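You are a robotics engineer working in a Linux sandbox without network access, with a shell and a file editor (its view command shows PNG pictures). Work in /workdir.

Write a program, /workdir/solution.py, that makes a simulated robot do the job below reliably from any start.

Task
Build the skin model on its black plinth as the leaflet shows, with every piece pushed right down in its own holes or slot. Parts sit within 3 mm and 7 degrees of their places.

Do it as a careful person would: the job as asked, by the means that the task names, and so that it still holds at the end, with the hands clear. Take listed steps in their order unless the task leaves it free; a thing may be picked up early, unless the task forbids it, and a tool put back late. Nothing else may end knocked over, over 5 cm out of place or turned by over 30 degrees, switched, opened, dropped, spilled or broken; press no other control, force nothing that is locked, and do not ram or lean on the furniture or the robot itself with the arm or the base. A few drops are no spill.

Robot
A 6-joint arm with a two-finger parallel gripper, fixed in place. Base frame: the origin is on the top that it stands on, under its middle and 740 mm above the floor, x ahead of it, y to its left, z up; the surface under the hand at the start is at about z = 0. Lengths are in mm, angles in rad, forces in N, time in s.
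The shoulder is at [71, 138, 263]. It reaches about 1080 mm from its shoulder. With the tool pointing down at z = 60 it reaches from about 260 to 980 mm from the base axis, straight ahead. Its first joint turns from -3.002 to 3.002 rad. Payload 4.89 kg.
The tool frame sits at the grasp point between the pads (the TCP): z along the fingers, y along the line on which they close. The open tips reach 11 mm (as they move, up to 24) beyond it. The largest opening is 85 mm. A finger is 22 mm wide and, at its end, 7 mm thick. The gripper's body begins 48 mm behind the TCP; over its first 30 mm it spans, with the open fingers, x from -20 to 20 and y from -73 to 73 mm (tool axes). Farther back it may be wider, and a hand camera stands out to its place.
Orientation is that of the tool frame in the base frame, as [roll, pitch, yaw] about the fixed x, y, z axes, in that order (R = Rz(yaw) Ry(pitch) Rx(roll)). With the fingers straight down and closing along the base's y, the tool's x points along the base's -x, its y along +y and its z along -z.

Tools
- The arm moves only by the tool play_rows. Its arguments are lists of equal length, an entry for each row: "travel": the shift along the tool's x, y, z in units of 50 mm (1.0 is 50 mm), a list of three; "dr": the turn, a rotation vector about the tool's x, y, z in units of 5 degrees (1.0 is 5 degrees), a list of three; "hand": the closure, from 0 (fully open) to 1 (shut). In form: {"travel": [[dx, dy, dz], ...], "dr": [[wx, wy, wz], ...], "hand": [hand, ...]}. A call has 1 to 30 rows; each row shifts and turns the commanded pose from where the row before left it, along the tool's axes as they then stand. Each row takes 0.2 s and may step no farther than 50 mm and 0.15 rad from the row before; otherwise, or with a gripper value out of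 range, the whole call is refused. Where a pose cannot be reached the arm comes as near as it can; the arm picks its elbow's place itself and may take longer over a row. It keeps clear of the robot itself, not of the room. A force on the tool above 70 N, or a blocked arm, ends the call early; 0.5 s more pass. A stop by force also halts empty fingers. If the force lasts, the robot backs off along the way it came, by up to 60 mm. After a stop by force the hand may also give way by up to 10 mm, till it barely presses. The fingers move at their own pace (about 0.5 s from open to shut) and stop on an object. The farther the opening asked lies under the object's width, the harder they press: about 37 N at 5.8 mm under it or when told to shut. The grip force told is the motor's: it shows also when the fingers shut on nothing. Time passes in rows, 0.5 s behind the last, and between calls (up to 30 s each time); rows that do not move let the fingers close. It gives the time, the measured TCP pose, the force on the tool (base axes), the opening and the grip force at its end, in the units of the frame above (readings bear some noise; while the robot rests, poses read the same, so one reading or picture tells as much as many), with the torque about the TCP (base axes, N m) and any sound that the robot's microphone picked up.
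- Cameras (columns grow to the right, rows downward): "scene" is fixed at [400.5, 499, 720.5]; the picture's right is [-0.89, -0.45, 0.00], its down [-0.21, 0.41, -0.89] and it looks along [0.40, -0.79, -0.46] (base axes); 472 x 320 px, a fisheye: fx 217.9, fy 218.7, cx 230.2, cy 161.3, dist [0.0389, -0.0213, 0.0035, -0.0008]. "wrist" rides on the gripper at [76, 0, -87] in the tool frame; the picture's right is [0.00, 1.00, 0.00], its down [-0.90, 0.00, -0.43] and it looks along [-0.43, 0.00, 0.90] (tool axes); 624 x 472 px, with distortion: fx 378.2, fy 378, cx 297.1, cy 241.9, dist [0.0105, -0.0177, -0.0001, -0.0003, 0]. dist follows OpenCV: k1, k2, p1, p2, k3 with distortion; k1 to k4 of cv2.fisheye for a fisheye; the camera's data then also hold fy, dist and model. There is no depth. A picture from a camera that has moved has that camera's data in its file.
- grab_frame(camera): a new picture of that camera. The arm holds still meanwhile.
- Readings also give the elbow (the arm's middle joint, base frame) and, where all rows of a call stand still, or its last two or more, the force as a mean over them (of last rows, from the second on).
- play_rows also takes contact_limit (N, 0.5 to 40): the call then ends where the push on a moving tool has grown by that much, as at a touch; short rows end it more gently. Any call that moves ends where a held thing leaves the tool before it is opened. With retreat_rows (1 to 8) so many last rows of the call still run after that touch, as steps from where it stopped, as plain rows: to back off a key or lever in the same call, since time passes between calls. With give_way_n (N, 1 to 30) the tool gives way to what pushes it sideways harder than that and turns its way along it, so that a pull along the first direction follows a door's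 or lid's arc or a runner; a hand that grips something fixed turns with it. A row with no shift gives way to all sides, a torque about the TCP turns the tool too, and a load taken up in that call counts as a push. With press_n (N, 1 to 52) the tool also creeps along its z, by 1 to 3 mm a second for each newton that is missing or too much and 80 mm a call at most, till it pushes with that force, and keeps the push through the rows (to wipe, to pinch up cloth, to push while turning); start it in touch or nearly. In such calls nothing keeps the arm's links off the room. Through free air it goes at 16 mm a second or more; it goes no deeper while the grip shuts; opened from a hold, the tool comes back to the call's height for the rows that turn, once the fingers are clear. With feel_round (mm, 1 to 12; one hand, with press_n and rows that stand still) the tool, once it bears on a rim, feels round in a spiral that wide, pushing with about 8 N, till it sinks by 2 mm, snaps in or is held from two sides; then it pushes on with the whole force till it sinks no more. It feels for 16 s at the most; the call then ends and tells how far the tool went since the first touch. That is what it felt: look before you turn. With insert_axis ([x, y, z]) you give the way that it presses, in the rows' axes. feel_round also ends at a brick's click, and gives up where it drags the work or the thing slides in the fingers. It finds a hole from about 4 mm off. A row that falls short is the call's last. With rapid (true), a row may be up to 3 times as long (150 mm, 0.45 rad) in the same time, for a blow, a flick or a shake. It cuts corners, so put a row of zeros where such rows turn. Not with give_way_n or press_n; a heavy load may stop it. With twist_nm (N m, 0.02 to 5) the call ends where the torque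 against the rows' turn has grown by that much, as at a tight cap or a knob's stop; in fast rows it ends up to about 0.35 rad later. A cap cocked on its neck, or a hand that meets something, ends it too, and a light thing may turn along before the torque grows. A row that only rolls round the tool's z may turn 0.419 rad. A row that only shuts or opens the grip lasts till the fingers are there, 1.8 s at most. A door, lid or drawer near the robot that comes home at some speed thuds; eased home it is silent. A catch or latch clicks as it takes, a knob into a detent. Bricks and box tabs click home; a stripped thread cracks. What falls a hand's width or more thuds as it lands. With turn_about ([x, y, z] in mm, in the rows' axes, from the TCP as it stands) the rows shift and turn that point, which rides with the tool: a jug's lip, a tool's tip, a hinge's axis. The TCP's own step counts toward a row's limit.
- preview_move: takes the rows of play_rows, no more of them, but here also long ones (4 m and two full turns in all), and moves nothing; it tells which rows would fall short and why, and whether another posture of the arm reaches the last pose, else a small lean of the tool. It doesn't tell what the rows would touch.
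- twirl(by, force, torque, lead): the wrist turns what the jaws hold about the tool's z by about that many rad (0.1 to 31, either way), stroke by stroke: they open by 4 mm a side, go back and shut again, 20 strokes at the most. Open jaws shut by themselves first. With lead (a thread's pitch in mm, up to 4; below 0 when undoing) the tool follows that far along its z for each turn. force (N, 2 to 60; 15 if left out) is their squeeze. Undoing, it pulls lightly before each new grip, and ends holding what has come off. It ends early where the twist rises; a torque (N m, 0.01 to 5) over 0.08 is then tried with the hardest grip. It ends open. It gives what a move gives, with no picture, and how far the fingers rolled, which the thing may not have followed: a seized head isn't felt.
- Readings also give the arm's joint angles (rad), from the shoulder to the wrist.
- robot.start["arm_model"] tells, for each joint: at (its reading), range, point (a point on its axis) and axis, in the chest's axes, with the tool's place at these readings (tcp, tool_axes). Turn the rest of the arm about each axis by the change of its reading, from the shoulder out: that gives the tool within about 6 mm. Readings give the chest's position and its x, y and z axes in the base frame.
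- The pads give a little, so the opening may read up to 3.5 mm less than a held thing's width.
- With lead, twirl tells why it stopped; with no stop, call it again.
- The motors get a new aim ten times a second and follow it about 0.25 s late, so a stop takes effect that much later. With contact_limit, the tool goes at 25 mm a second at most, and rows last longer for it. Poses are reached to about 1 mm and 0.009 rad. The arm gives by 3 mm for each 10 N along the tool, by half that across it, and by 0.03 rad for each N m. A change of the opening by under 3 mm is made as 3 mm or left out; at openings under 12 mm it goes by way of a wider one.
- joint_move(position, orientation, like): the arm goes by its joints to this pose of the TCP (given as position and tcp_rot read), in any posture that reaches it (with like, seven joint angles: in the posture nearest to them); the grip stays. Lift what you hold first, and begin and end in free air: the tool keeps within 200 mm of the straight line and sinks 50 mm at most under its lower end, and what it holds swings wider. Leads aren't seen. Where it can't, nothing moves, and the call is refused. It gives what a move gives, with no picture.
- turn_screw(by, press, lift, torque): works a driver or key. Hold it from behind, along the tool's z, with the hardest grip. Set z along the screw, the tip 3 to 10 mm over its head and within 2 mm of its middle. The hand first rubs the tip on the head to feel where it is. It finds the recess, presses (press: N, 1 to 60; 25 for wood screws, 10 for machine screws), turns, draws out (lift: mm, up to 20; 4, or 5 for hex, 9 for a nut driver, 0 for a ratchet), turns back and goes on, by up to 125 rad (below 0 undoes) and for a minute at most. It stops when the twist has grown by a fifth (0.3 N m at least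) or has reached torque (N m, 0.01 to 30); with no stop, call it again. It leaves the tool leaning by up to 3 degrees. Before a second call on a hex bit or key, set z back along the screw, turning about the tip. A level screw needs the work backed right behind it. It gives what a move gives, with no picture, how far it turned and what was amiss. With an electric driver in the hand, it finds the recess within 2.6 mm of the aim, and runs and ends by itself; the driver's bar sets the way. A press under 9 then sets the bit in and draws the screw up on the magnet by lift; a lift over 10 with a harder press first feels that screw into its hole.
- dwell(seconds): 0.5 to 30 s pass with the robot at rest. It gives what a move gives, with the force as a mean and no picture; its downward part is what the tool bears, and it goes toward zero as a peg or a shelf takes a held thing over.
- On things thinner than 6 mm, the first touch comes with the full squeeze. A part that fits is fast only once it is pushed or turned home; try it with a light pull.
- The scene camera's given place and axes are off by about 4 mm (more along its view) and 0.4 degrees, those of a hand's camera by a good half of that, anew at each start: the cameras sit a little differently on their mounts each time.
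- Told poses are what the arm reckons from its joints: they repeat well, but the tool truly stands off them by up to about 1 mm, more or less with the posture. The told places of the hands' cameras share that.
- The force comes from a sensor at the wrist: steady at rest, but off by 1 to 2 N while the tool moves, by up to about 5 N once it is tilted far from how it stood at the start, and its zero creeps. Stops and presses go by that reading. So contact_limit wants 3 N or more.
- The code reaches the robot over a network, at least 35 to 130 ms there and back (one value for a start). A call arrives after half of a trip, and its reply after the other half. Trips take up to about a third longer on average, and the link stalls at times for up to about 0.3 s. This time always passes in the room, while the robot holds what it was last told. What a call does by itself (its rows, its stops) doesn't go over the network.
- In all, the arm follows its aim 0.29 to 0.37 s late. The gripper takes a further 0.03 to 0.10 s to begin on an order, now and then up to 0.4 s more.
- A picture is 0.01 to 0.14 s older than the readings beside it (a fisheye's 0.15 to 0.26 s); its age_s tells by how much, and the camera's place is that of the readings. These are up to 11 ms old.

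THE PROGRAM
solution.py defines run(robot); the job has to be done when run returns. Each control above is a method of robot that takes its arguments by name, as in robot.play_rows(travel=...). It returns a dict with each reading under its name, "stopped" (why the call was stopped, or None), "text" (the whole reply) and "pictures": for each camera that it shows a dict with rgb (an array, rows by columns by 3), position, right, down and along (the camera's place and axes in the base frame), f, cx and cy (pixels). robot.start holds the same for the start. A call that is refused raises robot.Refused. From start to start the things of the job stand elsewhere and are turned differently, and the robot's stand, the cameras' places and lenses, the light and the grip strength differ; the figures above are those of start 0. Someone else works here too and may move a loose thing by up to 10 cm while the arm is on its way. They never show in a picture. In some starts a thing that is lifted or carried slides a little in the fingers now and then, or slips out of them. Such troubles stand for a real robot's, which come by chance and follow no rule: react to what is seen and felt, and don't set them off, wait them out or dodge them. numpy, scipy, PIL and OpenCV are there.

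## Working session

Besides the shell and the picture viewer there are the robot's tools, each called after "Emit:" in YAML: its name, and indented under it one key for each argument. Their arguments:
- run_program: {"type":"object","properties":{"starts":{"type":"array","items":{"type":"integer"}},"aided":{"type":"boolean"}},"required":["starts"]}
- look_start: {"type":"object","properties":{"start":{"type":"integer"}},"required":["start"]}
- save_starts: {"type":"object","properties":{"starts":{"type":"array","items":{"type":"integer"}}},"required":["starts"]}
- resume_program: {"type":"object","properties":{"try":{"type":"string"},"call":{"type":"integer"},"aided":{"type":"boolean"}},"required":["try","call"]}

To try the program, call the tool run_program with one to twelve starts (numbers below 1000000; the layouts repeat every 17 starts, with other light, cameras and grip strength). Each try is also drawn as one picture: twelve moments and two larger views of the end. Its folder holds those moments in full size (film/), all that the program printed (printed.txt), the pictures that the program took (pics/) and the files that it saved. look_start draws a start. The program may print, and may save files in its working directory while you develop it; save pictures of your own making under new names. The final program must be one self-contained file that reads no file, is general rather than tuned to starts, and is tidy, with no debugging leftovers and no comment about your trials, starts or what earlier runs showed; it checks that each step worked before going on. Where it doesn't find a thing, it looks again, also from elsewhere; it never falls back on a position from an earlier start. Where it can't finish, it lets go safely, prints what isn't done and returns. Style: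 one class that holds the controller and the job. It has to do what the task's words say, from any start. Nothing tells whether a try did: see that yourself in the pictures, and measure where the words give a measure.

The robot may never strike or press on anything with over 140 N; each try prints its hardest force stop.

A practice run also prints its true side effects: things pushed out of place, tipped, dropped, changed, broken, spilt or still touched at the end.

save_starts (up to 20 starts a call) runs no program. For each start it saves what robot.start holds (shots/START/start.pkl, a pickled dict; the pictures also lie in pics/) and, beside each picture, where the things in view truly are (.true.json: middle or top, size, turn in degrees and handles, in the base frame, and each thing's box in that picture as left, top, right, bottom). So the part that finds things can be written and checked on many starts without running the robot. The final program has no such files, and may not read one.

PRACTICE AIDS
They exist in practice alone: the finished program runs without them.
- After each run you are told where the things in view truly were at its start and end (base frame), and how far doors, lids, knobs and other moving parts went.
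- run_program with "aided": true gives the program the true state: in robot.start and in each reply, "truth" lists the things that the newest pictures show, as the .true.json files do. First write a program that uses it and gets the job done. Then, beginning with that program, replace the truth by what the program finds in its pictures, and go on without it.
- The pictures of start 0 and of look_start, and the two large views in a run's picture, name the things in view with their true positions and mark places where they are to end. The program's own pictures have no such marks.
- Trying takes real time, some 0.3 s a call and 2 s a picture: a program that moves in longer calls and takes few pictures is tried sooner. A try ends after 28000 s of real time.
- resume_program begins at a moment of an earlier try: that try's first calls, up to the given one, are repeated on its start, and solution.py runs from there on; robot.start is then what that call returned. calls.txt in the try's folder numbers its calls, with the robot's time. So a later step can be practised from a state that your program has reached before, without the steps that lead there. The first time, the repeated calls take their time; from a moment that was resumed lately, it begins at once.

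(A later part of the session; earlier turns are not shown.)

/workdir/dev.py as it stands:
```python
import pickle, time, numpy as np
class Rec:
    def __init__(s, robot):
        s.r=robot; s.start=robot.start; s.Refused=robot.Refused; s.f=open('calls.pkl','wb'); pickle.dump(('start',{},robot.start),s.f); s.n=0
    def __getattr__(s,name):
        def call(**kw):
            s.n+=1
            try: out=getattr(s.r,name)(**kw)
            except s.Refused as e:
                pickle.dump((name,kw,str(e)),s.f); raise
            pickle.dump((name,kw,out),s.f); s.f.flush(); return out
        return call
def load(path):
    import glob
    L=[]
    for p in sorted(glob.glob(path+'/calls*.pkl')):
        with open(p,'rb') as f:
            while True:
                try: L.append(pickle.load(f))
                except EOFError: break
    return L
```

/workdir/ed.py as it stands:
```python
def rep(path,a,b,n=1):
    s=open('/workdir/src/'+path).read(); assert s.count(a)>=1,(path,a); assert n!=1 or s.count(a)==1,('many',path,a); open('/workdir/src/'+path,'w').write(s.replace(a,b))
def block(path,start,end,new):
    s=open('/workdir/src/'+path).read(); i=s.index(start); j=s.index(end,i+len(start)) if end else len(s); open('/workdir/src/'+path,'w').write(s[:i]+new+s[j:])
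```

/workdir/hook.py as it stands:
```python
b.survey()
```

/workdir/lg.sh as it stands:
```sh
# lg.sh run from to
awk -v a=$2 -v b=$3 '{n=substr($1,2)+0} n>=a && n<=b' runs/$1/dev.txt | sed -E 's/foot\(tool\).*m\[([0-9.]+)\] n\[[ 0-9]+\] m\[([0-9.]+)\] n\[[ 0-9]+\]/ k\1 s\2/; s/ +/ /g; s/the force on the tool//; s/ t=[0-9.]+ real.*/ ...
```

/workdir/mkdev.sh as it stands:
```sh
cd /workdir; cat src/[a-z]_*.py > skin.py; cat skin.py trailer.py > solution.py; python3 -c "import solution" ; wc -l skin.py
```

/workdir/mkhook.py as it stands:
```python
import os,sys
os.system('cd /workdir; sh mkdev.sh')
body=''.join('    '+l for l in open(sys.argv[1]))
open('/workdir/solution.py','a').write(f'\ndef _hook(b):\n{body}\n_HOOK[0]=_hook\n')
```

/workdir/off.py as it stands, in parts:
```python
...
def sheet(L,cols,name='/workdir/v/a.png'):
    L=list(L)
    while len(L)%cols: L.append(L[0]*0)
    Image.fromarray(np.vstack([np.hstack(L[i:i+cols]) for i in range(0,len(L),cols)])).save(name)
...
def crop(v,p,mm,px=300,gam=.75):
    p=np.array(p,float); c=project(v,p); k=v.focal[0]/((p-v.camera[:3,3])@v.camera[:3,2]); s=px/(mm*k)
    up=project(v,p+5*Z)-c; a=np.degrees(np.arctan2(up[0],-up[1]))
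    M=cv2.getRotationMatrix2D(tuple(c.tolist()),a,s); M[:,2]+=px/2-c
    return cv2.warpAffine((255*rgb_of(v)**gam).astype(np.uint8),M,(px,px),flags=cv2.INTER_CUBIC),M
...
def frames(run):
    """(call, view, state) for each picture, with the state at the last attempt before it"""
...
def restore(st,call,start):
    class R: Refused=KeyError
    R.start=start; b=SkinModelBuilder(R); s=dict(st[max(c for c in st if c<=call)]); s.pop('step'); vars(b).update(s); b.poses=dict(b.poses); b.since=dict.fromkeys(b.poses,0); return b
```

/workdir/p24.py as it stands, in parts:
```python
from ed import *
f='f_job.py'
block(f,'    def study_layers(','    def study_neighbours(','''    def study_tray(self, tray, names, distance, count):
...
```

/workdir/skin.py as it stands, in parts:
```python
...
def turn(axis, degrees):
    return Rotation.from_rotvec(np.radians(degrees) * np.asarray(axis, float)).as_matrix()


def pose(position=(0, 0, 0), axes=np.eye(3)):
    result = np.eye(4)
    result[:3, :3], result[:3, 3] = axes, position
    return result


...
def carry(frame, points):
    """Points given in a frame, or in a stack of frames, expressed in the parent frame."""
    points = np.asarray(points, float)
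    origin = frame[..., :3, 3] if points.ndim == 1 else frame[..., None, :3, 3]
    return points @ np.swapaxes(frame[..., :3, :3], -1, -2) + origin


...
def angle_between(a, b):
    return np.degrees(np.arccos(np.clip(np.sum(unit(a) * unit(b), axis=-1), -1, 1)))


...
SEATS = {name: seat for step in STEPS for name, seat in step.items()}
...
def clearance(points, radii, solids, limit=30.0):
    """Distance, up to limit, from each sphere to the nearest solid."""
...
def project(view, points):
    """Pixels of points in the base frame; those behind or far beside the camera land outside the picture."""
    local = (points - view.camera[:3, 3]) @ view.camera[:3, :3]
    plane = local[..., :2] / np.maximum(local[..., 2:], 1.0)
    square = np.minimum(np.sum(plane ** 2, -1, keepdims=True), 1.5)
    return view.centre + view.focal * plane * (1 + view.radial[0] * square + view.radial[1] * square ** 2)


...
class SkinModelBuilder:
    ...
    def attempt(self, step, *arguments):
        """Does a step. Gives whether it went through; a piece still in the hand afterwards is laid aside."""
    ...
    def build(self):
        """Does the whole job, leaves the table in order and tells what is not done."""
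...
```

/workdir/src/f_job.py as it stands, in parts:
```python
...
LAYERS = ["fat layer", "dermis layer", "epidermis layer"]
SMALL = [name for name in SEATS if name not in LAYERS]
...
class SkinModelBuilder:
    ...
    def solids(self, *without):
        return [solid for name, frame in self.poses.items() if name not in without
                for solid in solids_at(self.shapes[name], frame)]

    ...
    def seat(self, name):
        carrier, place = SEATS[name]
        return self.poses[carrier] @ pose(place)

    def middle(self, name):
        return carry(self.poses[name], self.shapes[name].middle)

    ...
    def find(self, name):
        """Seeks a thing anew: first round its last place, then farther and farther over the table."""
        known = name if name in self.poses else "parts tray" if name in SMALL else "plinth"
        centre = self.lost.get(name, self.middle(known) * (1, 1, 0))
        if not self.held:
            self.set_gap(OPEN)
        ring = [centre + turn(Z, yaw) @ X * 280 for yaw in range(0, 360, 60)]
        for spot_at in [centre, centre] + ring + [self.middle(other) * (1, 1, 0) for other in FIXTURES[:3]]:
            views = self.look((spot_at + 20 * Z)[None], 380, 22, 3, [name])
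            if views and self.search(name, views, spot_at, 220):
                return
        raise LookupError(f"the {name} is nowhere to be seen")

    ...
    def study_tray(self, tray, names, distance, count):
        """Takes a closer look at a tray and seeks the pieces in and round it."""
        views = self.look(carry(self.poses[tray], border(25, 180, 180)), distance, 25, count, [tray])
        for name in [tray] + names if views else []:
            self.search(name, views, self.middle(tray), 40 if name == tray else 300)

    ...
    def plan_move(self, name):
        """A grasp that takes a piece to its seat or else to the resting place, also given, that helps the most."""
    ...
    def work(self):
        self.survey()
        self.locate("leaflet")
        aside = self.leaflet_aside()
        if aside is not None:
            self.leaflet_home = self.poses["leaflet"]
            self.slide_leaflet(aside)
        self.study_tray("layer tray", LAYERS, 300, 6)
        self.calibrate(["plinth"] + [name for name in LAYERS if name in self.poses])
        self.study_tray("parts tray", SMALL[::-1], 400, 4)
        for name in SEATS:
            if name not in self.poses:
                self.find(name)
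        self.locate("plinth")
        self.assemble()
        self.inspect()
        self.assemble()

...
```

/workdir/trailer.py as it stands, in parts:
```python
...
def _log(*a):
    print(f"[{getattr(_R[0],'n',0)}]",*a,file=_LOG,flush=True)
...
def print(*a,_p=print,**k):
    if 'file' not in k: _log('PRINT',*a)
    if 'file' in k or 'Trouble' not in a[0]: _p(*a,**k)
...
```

```bash
cd /workdir && cat > p25.py <<'EOF'
from ed import *
f='f_job.py'
rep(f,'''        """Takes a closer look at a tray and seeks the pieces in and round it."""''','''        """Takes a closer look at a tray, and seeks the named things in and round it."""''')
rep(f,'for name in [tray] + names if views else []:','for name in names if views else []:')
rep(f,'self.study_tray("layer tray", LAYERS, 300, 6)','self.study_tray("layer tray", LAYERS + ["layer tray"], 300, 6)')
rep(f,'self.study_tray("parts tray", SMALL[::-1], 400, 4)','self.study_tray("parts tray", ["parts tray"] + SMALL[::-1], 400, 4)')
rep(f,'else "parts tray" if name in SMALL else "plinth"','else "parts tray" if name in SMALL else "layer tray"')
EOF
python3 p25.py; sh mkdev.sh; grep -h "slipped" runs/0*/dev.txt runs/0*/printed.txt | sed 's/.*Trouble: //' | sort | uniq -c; grep -l slipped runs/*/dev.txt; cat > t53.py <<'EOF'
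from off import *
import sys
rng=np.random.default_rng(int(sys.argv[1]))
for run in sys.argv[2:]:
    st=pickle.load(open(f'runs/{run}/states.pkl','rb')); s0=dev.load('runs/'+run)[0][2]
    for n in ('second hair','dermis tab','fat tab'):
        k=min(k for k,s in st.items() if s['step']=='advance '+n); res=[]
        for i in range(6):
            b=restore(st,k,s0); form=b.shapes[n]
            while True:
                u=rng.uniform(0.1,.9); p=b.middle(n)*(1-u)+b.seat(n)[:3,3]*u+rng.normal(0,60,3); axes=turn(Z,rng.uniform(0,360))@turn(X,90)
                T=pose(-axes@form.middle*(1,1,0)+p*(1,1,0)-(form.points@axes.T)[:,2].min()*Z,axes)
                if clearance(carry(T,form.points),0,b.solids(n)).min()>0.5: break
            b.poses[n]=T; t=time.time(); plan,rest=b.plan_move(n)
            res.append(f"gap{clearance(carry(T,form.points),0,b.solids(n)).min():.0f}:"+('none' if plan is None else f"{'rest' if rest is not None else 'seat'} {plan.cost:.0f} w{plan.width:.0f} l{angle_between((T@plan.pick)[:3,2],-Z):.0f}")+f" {time.time()-t:.0f}s")
        print(run[9:],n,' | '.join(res),flush=True)
EOF
(python3 t53.py 1 020_start34 020_start49 > o50.txt 2>&1 &); python3 t53.py 2 020_start44 019_start22; sleep 5; cat o50.txt
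```

```text
1687 skin.py
      4 the epidermis layer slipped out of the fingers.
      1 the vein slipped out of the fingers.
runs/013_start1/dev.txt
runs/013_start9/dev.txt
runs/018_start13/dev.txt
runs/018_start15/dev.txt
runs/020_start34/dev.txt
44 second hair gap17:seat 17 w8 l45 0s | gap2:rest 15 w8 l0 5s | gap30:seat 19 w8 l30 0s | gap7:seat 17 w8 l45 0s | gap12:seat 17 w8 l30 0s | gap2:none 6s
44 dermis tab gap30:seat 11 w46 l30 0s | gap3:none 1s | gap10:rest 8 w46 l0 1s | gap30:seat 13 w46 l40 0s | gap4:seat 15 w46 l20 0s | gap18:seat 11 w46 l30 0s
44 fat tab gap15:rest 8 w46 l0 1s | gap13:rest 11 w46 l0 1s | gap14:seat 16 w46 l20 0s | gap1:rest 10 w46 l0 1s | gap30:seat 11 w46 l30 0s | gap3:none 1s
22 second hair gap4:rest 20 w8 l0 4s | gap11:seat 17 w8 l45 0s | gap15:seat 18 w8 l30 0s | gap9:seat 20 w8 l30 0s | gap23:rest 14 w8 l15 4s | gap9:seat 18 w8 l30 0s
22 dermis tab gap15:none 0s | gap30:rest 7 w46 l10 1s | gap16:rest 10 w46 l0 1s | gap9:rest 8 w46 l10 1s | gap21:none 1s | gap10:none 1s
22 fat tab gap9:none 0s | gap28:rest 7 w46 l10 1s | gap5:none 1s | gap19:rest 7 w46 l10 1s | gap25:rest 8 w46 l10 1s | gap23:rest 8 w46 l10 1s
34 second hair gap5:rest 15 w8 l0 5s | gap4:none 7s | gap10:none 7s | gap9:rest 14 w8 l15 5s | gap30:seat 22 w8 l30 0s | gap6:seat 15 w8 l60 0s
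34 dermis tab gap6:rest 9 w46 l0 1s | gap19:seat 11 w46 l30 0s | gap2:seat 11 w46 l40 0s | gap30:seat 11 w46 l30 0s | gap30:rest 7 w46 l10 1s | gap9:seat 16 w46 l40 0s
34 fat tab gap2:rest 9 w46 l0 1s | gap30:rest 7 w46 l10 1s | gap30:seat 14 w46 l30 0s | gap11:seat 12 w46 l40 0s | gap30:seat 12 w46 l30 0s | gap5:seat 15 w46 l50 0s
49 second hair gap8:seat 21 w8 l30 0s | gap19:rest 15 w8 l0 5s | gap11:rest 15 w8 l0 5s | gap27:seat 18 w8 l30 0s | gap1:rest 18 w8 l0 5s | gap7:none 5s
```

```bash
cd /workdir && cat > hookdrop.py <<'EOF'
rng=np.random.default_rng(int(abs(b.tool[0,3])*10)); todo=[n for n in SEATS if rng.random()<(PL if n in LAYERS else PS)]; _log('DROPS',todo)
rec=b.robot; arm=[False]; lu=_B.line_up
class P:
    Refused=rec.Refused
    def grab_frame(s,**k): return rec.grab_frame(**k)
    def play_rows(s,**k):
        n=len(k['hand'])
        if arm[0] and b.held and n>8:
            arm[0]=False; i=int(rng.integers(3,n-1)); h=max(0,1-(b.held.gap+14)/85); todo.remove(b.held.name)
            rec.play_rows(travel=k['travel'][:i+2],dr=k['dr'][:i+2],hand=k['hand'][:i]+[h]*2)
            rec.play_rows(travel=[[0,0,0]]*2,dr=[[0,0,0]]*2,hand=[h]*2)
            out=dict(rec.play_rows(travel=[[0,0,0]]*2,dr=[[0,0,0]]*2,hand=[1]*2)); out['stopped']='injected'; _log('INJECT',b.held.name,i,n,out['position']); return out
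        return rec.play_rows(**k)
b.robot=P()
def line_up(d):
    arm[0]=b.held.name in todo
    try: return lu(b,d)
    finally: arm[0]=False
b.line_up=line_up
def assemble():
    for name in SEATS:
        try:
            for _ in range(10):
                if name not in b.built and not b.held and name not in bad: b.attempt(b.advance,name)
        except LookupError as e: _log('LOOKUP',e)
        if name not in b.built:
            _log('FAILED',name); bad.append(name)
            if name in LAYERS or b.held: raise RuntimeError('stop')
bad=[]; b.assemble=assemble
b.build()
EOF
(echo "PL,PS=0.85,0.4"; cat hookdrop.py) > hook.py; python3 mkhook.py hook.py
```

```text
1687 skin.py
```

Emit:
run_program:
  starts: [50,45,61,59,56,72,69]
  aided: true

```text
start 50: the program ran to its end; ended at 1234 s after 684 calls; force stops 0; side effects: none; picture: runs/024_start50/film.png
truly, at the start (base frame, mm): skin model plinth middle [416.0, -421.0, 50.0], turned -174.0 degrees; fat layer middle [335.0, -712.0, 19.0], turned 92.0 degrees; dermis layer middle [418.0, -710.0, 24.0], turned 92.0 degrees; epidermis layer middle [501.0, -707.0, 11.0], turned 92.0 degrees; model artery middle [492.0, -90.0, 21.0], turned 90.0 degrees; model vein middle [413.0, 4.0, 6.0], turned -81.0 degrees; model oil gland middle [392.0, 66.0, 8.0], turned 3.0 degrees; model nerve ending middle [516.0, 12.0, 20.0], turned 94.0 degrees; model hair middle [345.0, -200.0, 57.0], turned 90.0 degrees; model hair middle [345.0, -165.0, 57.0], turned 90.0 degrees; model hair middle [345.0, -130.0, 57.0], turned 90.0 degrees; epidermis name tab middle [388.0, -135.0, 22.0], turned 90.0 degrees; dermis name tab middle [388.0, -70.0, 22.0], turned 90.0 degrees; fat name tab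 middle [388.0, -200.0, 22.0], turned 90.0 degrees; skin model leaflet middle [128.0, -424.0, 133.0], turned 84.0 degrees
truly, at the end (base frame, mm): skin model plinth middle [417.0, -419.0, 50.0], turned -174.0 degrees; fat layer middle [420.0, -438.0, 33.0], turned -175.0 degrees; dermis layer middle [456.0, -436.0, 68.0], turned -174.0 degrees; epidermis layer middle [497.0, -431.0, 95.0], turned -174.0 degrees; model artery middle [345.0, -445.0, 51.0], turned -175.0 degrees; model vein middle [312.0, -447.0, 51.0], turned 6.0 degrees; model sweat gland middle [383.0, -432.0, 95.0], turned -144.0 degrees; model mole middle [498.0, -446.0, 103.0], turned 141.0 degrees; model oil gland middle [425.0, -427.0, 94.0], turned 126.0 degrees; model nerve ending middle [407.0, -453.0, 96.0], turned 87.0 degrees; model hair middle [495.0, -419.0, 101.0], turned -69.0 degrees; model hair middle [522.0, -416.0, 101.0], turned 141.0 degrees; model hair middle [469.0, -422.0, 101.0], turned -24.0 degrees; epidermis name tab middle [490.0, -386.0, 28.0], turned 145.0 degrees; dermis name tab middle [401.0, -376.0, 36.0], turned -174.0 degrees; fat name tab middle [323.0, -383.0, 36.0], turned 6.0 degrees
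Not done: epidermis tab.

start 45: the program ran to its end; ended at 1627 s after 902 calls; force stops 0; side effects: none; picture: runs/024_start45/film.png
truly, at the start (base frame, mm): skin model plinth middle [424.0, -437.0, 50.0], turned -179.0 degrees; fat layer middle [337.0, -691.0, 19.0], turned 84.0 degrees; dermis layer middle [420.0, -700.0, 24.0], turned 84.0 degrees; epidermis layer middle [502.0, -709.0, 11.0], turned 84.0 degrees; model artery middle [419.0, 16.0, 15.0], turned 36.0 degrees; model vein middle [312.0, 30.0, 6.0], turned 130.0 degrees; model hair middle [345.0, -200.0, 57.0], turned 90.0 degrees; fat name tab middle [388.0, -200.0, 22.0], turned 90.0 degrees; skin model leaflet middle [125.0, -472.0, 133.0], turned 98.0 degrees; layer tray middle [420.0, -700.0, 7.0], turned 84.0 degrees
truly, at the end (base frame, mm): skin model plinth middle [423.0, -437.0, 50.0], turned -179.0 degrees; fat layer middle [423.0, -456.0, 33.0], turned -180.0 degrees; dermis layer middle [461.0, -456.0, 68.0], turned -179.0 degrees; epidermis layer middle [501.0, -455.0, 95.0], turned -179.0 degrees; model artery middle [348.0, -456.0, 51.0], turned -179.0 degrees; model vein middle [315.0, -456.0, 51.0], turned -180.0 degrees; model sweat gland middle [388.0, -445.0, 95.0], turned -68.0 degrees; model mole middle [501.0, -470.0, 103.0], turned 0.0 degrees; model oil gland middle [430.0, -445.0, 94.0], turned 63.0 degrees; model nerve ending middle [410.0, -469.0, 96.0], turned 142.0 degrees; model hair middle [474.0, -443.0, 101.0], turned 165.0 degrees; model hair middle [369.0, -319.0, 4.0], turned 118.0 degrees; epidermis name tab middle [501.0, -391.0, 36.0], turned -179.0 degrees; dermis name tab middle [410.0, -392.0, 36.0], turned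 -179.0 degrees; fat name tab middle [332.0, -393.0, 36.0], turned -178.0 degrees; skin model leaflet middle [125.0, -472.0, 133.0], turned 98.0 degrees
Not done: first hair, second hair.

start 61: the program ran to its end; ended at 1395 s after 745 calls; force stops 0; side effects: none; picture: runs/024_start61/film.png
truly, at the start (base frame, mm): skin model plinth middle [573.0, -9.0, 50.0], turned 112.0 degrees; fat layer middle [307.0, -168.0, 19.0], turned 46.0 degrees; dermis layer middle [367.0, -226.0, 24.0], turned 46.0 degrees; epidermis layer middle [426.0, -284.0, 11.0], turned 46.0 degrees; model artery middle [849.0, 115.0, 19.0], turned 111.0 degrees; model vein middle [952.0, 216.0, 15.0], turned 176.0 degrees; model hair middle [668.0, 181.0, 57.0], turned 45.0 degrees; model hair middle [693.0, 205.0, 57.0], turned 45.0 degrees; layer tray middle [367.0, -226.0, 7.0], turned 46.0 degrees
truly, at the end (base frame, mm): skin model plinth middle [571.0, -10.0, 50.0], turned 112.0 degrees; fat layer middle [553.0, -18.0, 33.0], turned 111.0 degrees; dermis layer middle [566.0, -52.0, 68.0], turned 112.0 degrees; epidermis layer middle [581.0, -89.0, 95.0], turned 112.0 degrees; model artery middle [527.0, 52.0, 51.0], turned 111.0 degrees; model vein middle [514.0, 83.0, 51.0], turned -69.0 degrees; model sweat gland middle [550.0, 20.0, 95.0], turned -72.0 degrees; model mole middle [568.0, -94.0, 103.0], turned 87.0 degrees; model oil gland middle [566.0, -19.0, 94.0], turned -19.0 degrees; model nerve ending middle [536.0, -9.0, 96.0], turned -148.0 degrees; model hair middle [602.0, -110.0, 101.0], turned -22.0 degrees; model hair middle [592.0, -84.0, 101.0], turned 98.0 degrees; model hair middle [583.0, -59.0, 101.0], turned 38.0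 degrees; epidermis name tab middle [641.0, -66.0, 36.0], turned -68.0 degrees; dermis name tab middle [608.0, 18.0, 36.0], turned 112.0 degrees; fat name tab middle [579.0, 91.0, 36.0], turned -68.0 degrees
The skin model is built.

start 59: the program ran to its end; ended at 1774 s after 938 calls; force stops 0; side effects: sk oil on the floor; picture: runs/024_start59/film.png
truly, at the start (base frame, mm): skin model plinth middle [531.0, 72.0, 50.0], turned -54.0 degrees; fat layer middle [240.0, -89.0, 19.0], turned 47.0 degrees; dermis layer middle [300.0, -145.0, 24.0], turned 47.0 degrees; epidermis layer middle [361.0, -202.0, 11.0], turned 47.0 degrees; model artery middle [875.0, 304.0, 15.0], turned -13.0 degrees; model vein middle [725.0, 373.0, 17.0], turned 142.0 degrees; model sweat gland middle [733.0, 177.0, 23.0], turned -171.0 degrees; model mole middle [660.0, 147.0, 17.0], turned 58.0 degrees; model oil gland middle [724.0, 294.0, 20.0], turned 132.0 degrees; model nerve ending middle [675.0, 337.0, 24.0], turned 58.0 degrees; model hair middle [597.0, 251.0, 57.0], turned 45.0 degrees; model hair middle [622.0, 276.0, 57.0], turned 45.0 degrees; model hair middle [647.0, 301.0, 57.0], turned 45.0 degrees; epidermis name tab middle [674.0, 267.0, 22.0], turned 45.0 degrees; dermis name tab middle [718.0, 314.0, 22.0], turned 45.0 degrees; fat name tab middle [628.0, 221.0, 22.0], turned 45.0 degrees
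truly, at the end (base frame, mm): skin model plinth middle [531.0, 72.0, 50.0], turned -54.0 degrees; fat layer middle [548.0, 84.0, 33.0], turned -54.0 degrees; dermis layer middle [525.0, 114.0, 68.0], turned -54.0 degrees; epidermis layer middle [501.0, 146.0, 95.0], turned -54.0 degrees; model artery middle [592.0, 24.0, 51.0], turned -53.0 degrees; model vein middle [613.0, -3.0, 51.0], turned 126.0 degrees; model sweat gland middle [559.0, 48.0, 95.0], turned 150.0 degrees; model mole middle [514.0, 154.0, 103.0], turned 127.0 degrees; model nerve ending middle [565.0, 79.0, 96.0], turned -26.0 degrees; model hair middle [475.0, 161.0, 101.0], turned 36.0 degrees; model hair middle [507.0, 118.0, 101.0], turned 112.0 degrees; model hair middle [491.0, 139.0, 101.0], turned -53.0 degrees; epidermis name tab middle [449.0, 108.0, 36.0], turned 126.0 degrees; dermis name tab middle [686.0, 46.0, 3.0], turned -98.0 degrees; fat name tab middle [548.0, -28.0, 36.0], turned -54.0 degrees; skin model leaflet middle [373.0, 342.0, 133.0], turned 55.0 degrees
Not done: oil gland, dermis tab.

start 56: the program ran to its end; ended at 2200 s after 1156 calls; force stops 0; side effects: none; picture: runs/024_start56/film.png
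truly, at the start (base frame, mm): skin model plinth middle [407.0, -438.0, 50.0], turned -170.0 degrees; fat layer middle [333.0, -723.0, 19.0], turned 91.0 degrees; dermis layer middle [416.0, -721.0, 24.0], turned 91.0 degrees; epidermis layer middle [499.0, -719.0, 11.0], turned 91.0 degrees; model artery middle [474.0, -104.0, 21.0], turned -12.0 degrees; model vein middle [442.0, 26.0, 15.0], turned 70.0 degrees; model sweat gland middle [518.0, -209.0, 23.0], turned 139.0 degrees; model mole middle [472.0, -219.0, 17.0], turned -63.0 degrees; model oil gland middle [361.0, -91.0, 22.0], turned -104.0 degrees; model nerve ending middle [435.0, -59.0, 26.0], turned 90.0 degrees; model hair middle [345.0, -200.0, 57.0], turned 90.0 degrees; model hair middle [345.0, -165.0, 57.0], turned 90.0 degrees; model hair middle [345.0, -130.0, 57.0], turned 90.0 degrees; epidermis name tab middle [388.0, -135.0, 22.0], turned 90.0 degrees; dermis name tab middle [388.0, -70.0, 22.0], turned 90.0 degrees; fat name tab middle [388.0, -200.0, 22.0], turned 90.0 degrees
truly, at the end (base frame, mm): skin model plinth middle [405.0, -433.0, 50.0], turned -170.0 degrees; fat layer middle [408.0, -454.0, 33.0], turned -170.0 degrees; dermis layer middle [446.0, -447.0, 68.0], turned -170.0 degrees; epidermis layer middle [486.0, -440.0, 95.0], turned -171.0 degrees; model artery middle [335.0, -467.0, 51.0], turned 10.0 degrees; model vein middle [302.0, -472.0, 51.0], turned 10.0 degrees; model sweat gland middle [373.0, -447.0, 95.0], turned 45.0 degrees; model mole middle [488.0, -455.0, 103.0], turned -115.0 degrees; model oil gland middle [414.0, -440.0, 94.0], turned 147.0 degrees; model nerve ending middle [398.0, -467.0, 96.0], turned 100.0 degrees; model hair middle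 [511.0, -423.0, 101.0], turned -57.0 degrees; model hair middle [484.0, -428.0, 101.0], turned 102.0 degrees; model hair middle [458.0, -432.0, 101.0], turned -80.0 degrees; epidermis name tab middle [474.0, -376.0, 36.0], turned -170.0 degrees; dermis name tab middle [386.0, -391.0, 36.0], turned -171.0 degrees; fat name tab middle [417.0, -722.0, 7.0], turned 136.0 degrees
Not done: first hair, fat tab.

start 72: the program ran to its end; ended at 279 s after 154 calls; force stops 0; side effects: none; picture: runs/024_start72/film.png
truly, at the start (base frame, mm): skin model plinth middle [560.0, -40.0, 50.0], turned 122.0 degrees; fat layer middle [293.0, -188.0, 19.0], turned 48.0 degrees; dermis layer middle [355.0, -244.0, 24.0], turned 48.0 degrees; epidermis layer middle [417.0, -299.0, 11.0], turned 48.0 degrees; model artery middle [930.0, 236.0, 15.0], turned 133.0 degrees; model vein middle [863.0, 278.0, 6.0], turned 144.0 degrees; model sweat gland middle [814.0, 108.0, 12.0], turned 39.0 degrees; model mole middle [776.0, 82.0, 17.0], turned -176.0 degrees; epidermis name tab middle [745.0, 196.0, 22.0], turned 45.0 degrees; dermis name tab middle [791.0, 242.0, 22.0], turned 45.0 degrees; fat name tab middle [699.0, 150.0, 22.0], turned 45.0 degrees; layer tray middle [355.0, -244.0, 7.0], turned 48.0 degrees
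truly, at the end (base frame, mm): skin model plinth middle [560.0, -40.0, 50.0], turned 122.0 degrees; fat layer middle [647.0, 23.0, 28.0], turned 122.0 degrees; dermis layer middle [355.0, -244.0, 24.0], turned 48.0 degrees; epidermis layer middle [417.0, -299.0, 11.0], turned 48.0 degrees; model artery middle [930.0, 236.0, 15.0], turned 133.0 degrees; model vein middle [863.0, 278.0, 6.0], turned 144.0 degrees; model sweat gland middle [814.0, 108.0, 12.0], turned 39.0 degrees; model mole middle [776.0, 82.0, 17.0], turned -176.0 degrees; model hair middle [668.0, 180.0, 57.0], turned 45.0 degrees; model hair middle [693.0, 205.0, 57.0], turned 45.0 degrees; epidermis name tab middle [745.0, 196.0, 22.0], turned 45.0 degrees; dermis name tab middle [791.0, 242.0, 22.0], turned 45.0 degrees; fat name tab middle [699.0, 150.0, 22.0], turned 45.0 degrees; skin model leaflet middle [427.0, 246.0, 133.0], turned 44.0 degrees; model parts tray middle [771.0, 177.0, 18.0], turned 45.0 degrees
Not done: fat layer, dermis layer, epidermis layer, artery, vein, mole, oil gland, nerve ending, sweat gland, first hair, second hair, third hair, epidermis tab, dermis tab, fat tab.

start 69: the program ran to its end; ended at 2035 s after 971 calls; force stops 0; side effects: none; picture: runs/024_start69/film.png
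truly, at the start (base frame, mm): skin model plinth middle [532.0, 10.0, 50.0], turned 127.0 degrees; fat layer middle [268.0, -128.0, 19.0], turned 41.0 degrees; dermis layer middle [322.0, -190.0, 24.0], turned 41.0 degrees; epidermis layer middle [377.0, -253.0, 11.0], turned 41.0 degrees; model artery middle [815.0, 190.0, 21.0], turned 45.0 degrees; model vein middle [853.0, 319.0, 15.0], turned 24.0 degrees; model sweat gland middle [774.0, 119.0, 23.0], turned -13.0 degrees; model mole middle [784.0, 158.0, 17.0], turned 92.0 degrees; model oil gland middle [660.0, 331.0, 8.0], turned -135.0 degrees; model nerve ending middle [747.0, 343.0, 24.0], turned -141.0 degrees; model hair middle [633.0, 216.0, 57.0], turned 45.0 degrees; dermis name tab middle [755.0, 277.0, 22.0], turned 45.0 degrees; fat name tab middle [663.0, 185.0, 22.0], turned 45.0 degrees; skin model leaflet middle [322.0, 219.0, 133.0], turned 41.0 degrees
truly, at the end (base frame, mm): skin model plinth middle [531.0, 11.0, 50.0], turned 127.0 degrees; fat layer middle [516.0, 0.0, 33.0], turned 127.0 degrees; dermis layer middle [296.0, -166.0, 92.0], turned -40.0 degrees; epidermis layer middle [376.0, -253.0, 11.0], turned 41.0 degrees; model artery middle [815.0, 190.0, 21.0], turned 45.0 degrees; model vein middle [853.0, 319.0, 15.0], turned 24.0 degrees; model sweat gland middle [774.0, 119.0, 23.0], turned -13.0 degrees; model mole middle [784.0, 158.0, 17.0], turned 92.0 degrees; model oil gland middle [660.0, 331.0, 8.0], turned -135.0 degrees; model hair middle [633.0, 216.0, 57.0], turned 45.0 degrees; model hair middle [658.0, 240.0, 57.0], turned 45.0 degrees; model hair middle [682.0, 265.0, 57.0], turned 45.0 degrees; epidermis name tab middle [709.0, 231.0, 22.0], turned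 45.0 degrees; fat name tab middle [663.0, 185.0, 22.0], turned 45.0 degrees; skin model leaflet middle [321.0, 218.0, 133.0], turned 41.0 degrees; model parts tray middle [735.0, 212.0, 18.0], turned 45.0 degrees
truly, parts that move: towel hamper lid turns from 0 (shut) to 86 (open) degrees: -0 at the start, -0 to -0 on the way, -0 at the end
Not done: dermis layer, epidermis layer, artery, vein, mole, oil gland, nerve ending, sweat gland, first hair, second hair, third hair, epidermis tab, dermis tab, fat tab.
```

```bash
cd /workdir; cat > ov.sh <<'EOF'
# ov.sh run : troubles, run-length coded
grep -h "INJECT\|PRINT\|FAILED\|LOOKUP\|Traceback" runs/$1/dev.txt | grep -v slipped | sed -E 's/PRINT Trouble: //; s/INJECT (.*) [0-9]+ [0-9]+ \[.*, ([0-9]+)\.[0-9]+\]/DROP \1 z\2/; s/ the / /' | awk '{c=$1; $1=""; if($0==p){n++}else{ if(p!="") printf "%s%s%s; ", pc,p,(n>1?" x" n:""); p=$0; pc=c; n=1}} END{printf "%s%s\n",pc,p}' | cut -c1-${2:-1500}
EOF
for s in 50 45 61 59 56 72 69; do echo "== $s"; sh ov.sh 024_start$s; done
```

```text
== 50
[64] DROP fat layer z188; [120] DROP dermis layer z194; [176] DROP epidermis layer z178; [308] DROP mole z152; [552] DROP epidermis tab z117; [616] LOOKUP epidermis tab is nowhere to be seen; [616] FAILED epidermis tab x2; [684] PRINT Not done: epidermis tab.
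== 45
[97] DROP dermis layer z189; [344] DROP nerve ending z190; [432] DROP first hair z245; [595] LOOKUP first hair is nowhere to be seen; [595] FAILED first hair; [602] second hair does not lie as it seemed to. x10; [665] FAILED second hair; [684] DROP third hair z258; [855] DROP fat tab z191; [899] FAILED first hair; [899] FAILED second hair; [902] PRINT Not done: first hair, second hair.
== 61
[64] DROP fat layer z187; [120] DROP dermis layer z193; [174] DROP epidermis layer z175; [277] DROP vein z98; [452] DROP nerve ending z177; [663] DROP dermis tab z120; [745] PRINT The skin model is built.
== 59
[78] DROP fat layer z363; [135] DROP dermis layer z228; [205] DROP epidermis layer z176; [288] DROP artery z190; [411] DROP mole z190; [494] DROP oil gland z141; [555] LOOKUP oil gland is nowhere to be seen; [555] FAILED oil gland; [663] DROP second hair z241; [780] DROP dermis tab z203; [899] FAILED dermis tab; [935] FAILED oil gland; [935] FAILED dermis tab; [938] PRINT Not done: oil gland, dermis tab.
== 56
[63] DROP fat layer z187; [119] DROP dermis layer z196; [189] DROP epidermis layer z177; [252] DROP artery z185; [418] DROP oil gland z206; [550] DROP sweat gland z190; [607] DROP first hair z234; [777] LOOKUP first hair is nowhere to be seen; [777] FAILED first hair; [926] DROP fat tab z83; [1097] fat tab does not lie as it seemed to.; [1143] FAILED fat tab; [1149] FAILED first hair; [1153] FAILED fat tab; [1156] PRINT Not done: first hair, fat tab.
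== 72
[76] DROP fat layer z151; [95] fat layer does not lie as it seemed to. x9; [151] FAILED fat layer; [151] stop.; [154] PRINT Not done: fat layer, dermis layer, epidermis layer, artery, vein, mole, oil gland, nerve ending, sweat gland, first hair, second hair, third hair, epidermis tab, dermis tab, fat tab.
== 69
[78] DROP fat layer z303; [132] DROP dermis layer z186; [303] dermis layer cannot be made out. x4; [953] LOOKUP dermis layer is nowhere to be seen; [953] FAILED dermis layer; [953] stop.; [971] PRINT Not done: dermis layer, epidermis layer, artery, vein, mole, oil gland, nerve ending, sweat gland, first hair, second hair, third hair, epidermis tab, dermis tab, fat tab.
```

```bash
cd /workdir && sh lg.sh 024_start72 76 108 190 | grep -v "settle\|weigh\|PRINT"; echo; sh lg.sh 024_start45 432 450 170; sh lg.sh 024_start45 596 612 190 | grep -v "settle\|weigh\|PRINT"; echo; sh lg.sh 024_start56 607 660 170| grep -v "settle\|weigh\|PRINT"
```

```text
[76] INJECT fat layer 14 17 [569.5, -95.8, 151.7]
[83] search fat layer False best 0.47 (3s)
[88] search fat layer True [644.4 21.5 27.3] yaw 122.5 tilt 96.8 best 0.58 
[92] confirm fat layer True v38 [647. 23.5 28.5] yaw 122.5 tilt 90.0 d[ 0.3 -0.22 3.23] r[-6.77 -0. -0.32] m[0.81 0.84 0.79 0.82] n[110 150 98 110] 
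[95] confirm fat layer False v39 [647. 23.5 28.5] yaw 122.5 tilt 90.0 d[ 0. -0. 0.] r[-0. 0. -0.] m[0.] n[0] 
[99] confirm fat layer True v41 [647. 23.4 28.4] yaw 122.5 tilt 90.0 d[-0.06 -0.09 -0.06] r[ 0. 0.02 -0. ] m[0.98 1. 0. 0.81 0.84] n[ 78 90 0 110 150] 
[102] confirm fat layer False v42 [647. 23.4 28.4] yaw 122.5 tilt 90.0 d[0. 0. 0.] r[-0. 0. 0.] m[0.] n[0] 
[106] confirm fat layer True v44 [647. 23.3 28.5] yaw 122.5 tilt 90.0 d[-0.12 0.16 -0.01] r[-0. 0.02 0. ] m[0.96 1. 0. 0. 0.81] n[ 78 90 0 0 110] 

[432] INJECT first hair 3 14 [372.3, -236.5, 245.4]
[432] PRINT Trouble: the first hair slipped out of the fingers.
[439] search first hair False best 0.80 
[445] search first hair False best 0.86 
[599] confirm second hair True v172 [ 344.5 -164.7 55.9] yaw 90.1 tilt 0.7 d[ 0.79 0.33 -0.11] r[ 0.03 -0.64 0. ] m[0.91 0.95 0. 0. 0.99] n[25 22 0 0 13] 
[602] confirm second hair False v173 [ 344.5 -164.7 55.9] yaw 90.1 tilt 0.7 d[ 0. -0. 0.] r[-0. 0. 0.] m[0.] n[0] 
[606] confirm second hair True v175 [ 344.1 -164.7 57.3] yaw 90.1 tilt 0.5 d[-0.36 1.21 1.36] r[ 0.83 0.46 -0. ] m[0.93 0.98 0. 0. 0. ] n[18 17 0 0 0] 
[609] confirm second hair False v176 [ 344.1 -164.7 57.3] yaw 90.1 tilt 0.5 d[ 0. -0. 0.] r[0. 0. 0.] m[0.] n[0] 

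[607] INJECT first hair 20 24 [510.0, -418.8, 234.9]
[614] search first hair True [ 603.6 -342.5 3.3] yaw -126.2 tilt 90.0 best 0.73 
[618] confirm first hair True v141 [ 602.2 -341.5 3.3] yaw -126.2 tilt 90.0 d[0.04 0.06 1.75] r[-0. -0.02 0. ] m[0.79 0.74 0.72 0.81] n[90 88 76 57] 
[621] confirm first hair True v142 [ 601.7 -341.1 2.9] yaw -126.2 tilt 90.0 d[-0.02 -0.4 0.64] r[0. 0.02 0. ] m[0.65 0.79 0.74 0.71] n[90 90 88 76] 
[625] lower left -0.2 F [ 0.2 0.8 -1.2] 
[626] grasp first hair gap 8.4 lean 30 cost 19.1 tool [ 0. 23.8 80.5] yaw -90.0 tilt 120.0 (11s)
[632] check_hold first hair ERR [-1. -0.8 -3.1] tilt 0/179 -> ERR [-1. -0.8 -3.1] tilt 0/179 v143 gap 8.0 k 0.16 s 0.34 
[632] confirm epidermis layer True v143 [ 485. -441.7 93.4] yaw -169.4 tilt 0.0 d[ 0.42 2.25 -1.89] r[ 0.22 0.06 -1.06] m[0.72] n[54] 
[636] lower left 0.8 F [3.4 0.5 1.3] (8s)
[637] rows {'press_n': 20} z 125.5 F [2.7, 1.2, 19.1] gap 8.0 | [ 0.1 0.8 -0.6]
[640] release first hair d[ 0.24 -0.85 -1.22] r[-0.3 -0.33 -0.18] (6s)
[644] confirm first hair False v145 [ 509.5 -424.4 98.2] yaw -4.5 tilt 0.4 d[ 0. -0. 0.] r[ 0. -0. -0.] m[0.52 0.54] n[33 34] 
[651] search first hair False best 0.24 
[656] search first hair True [ 348.5 -169.4 71.4] yaw 89.6 tilt 8.9 best 0.96 
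[660] confirm first hair False v153 [ 348.5 -169.4 71.4] yaw 89.6 tilt 8.9 d[ 0. -0. 0.] r[-0. 0. -0.] m[0.77 0.09] n[44 37] 
```

```bash
cd /workdir && rm -f v/a.png && cat > t54.py <<'EOF'
from off import *
out=[]
def tp(V,c0,key,near):
    for v in V:
        if v.call>c0:
            for t in v.truth:
                if key in t['name'] and np.linalg.norm(np.array(t['centre'])-near)<25: return t
for run,c0,p,mm in (('024_start56',607,(602,-341,4),150),('024_start45',432,(369,-319,4),150),('024_start50',552,(490,-386,28),110)):
    V,st,s0=frames(run); p=np.array(p,float)
    vs=[v for v in V if v.call>c0 and np.all(np.abs(project(v,p)-v.centre)<.9*v.centre)][:4]
    out+=[crop(v,p,mm,270)[0] for v in vs]; print(run,[v.call for v in vs],tp(V,c0,'hair' if mm==150 else 'tab',p))
sheet(out,4)
EOF
python3 t54.py
```

```text
024_start56 [610, 612, 614, 616] {'name': 'model hair', 'centre': [600.0, -340.0, 4.0], 'size': [9.0, 9.0, 106.0], 'yaw': -126.0, 'tilt': 90, 'foot_top_z': [-3.0, 11.0]}
024_start45 [435, 437, 439, 441] {'name': 'model hair', 'centre': [375.0, -329.0, 4.0], 'size': [9.0, 9.0, 106.0], 'yaw': -63.0, 'tilt': 90, 'foot_top_z': [-2.0, 11.0]}
024_start50 [555, 557, 559, 561] {'name': 'epidermis name tab', 'centre': [490.0, -386.0, 28.0], 'size': [46.0, 6.0, 36.0], 'yaw': 145.0, 'tilt': 73, 'foot_top_z': [14.0, 43.0]}
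```

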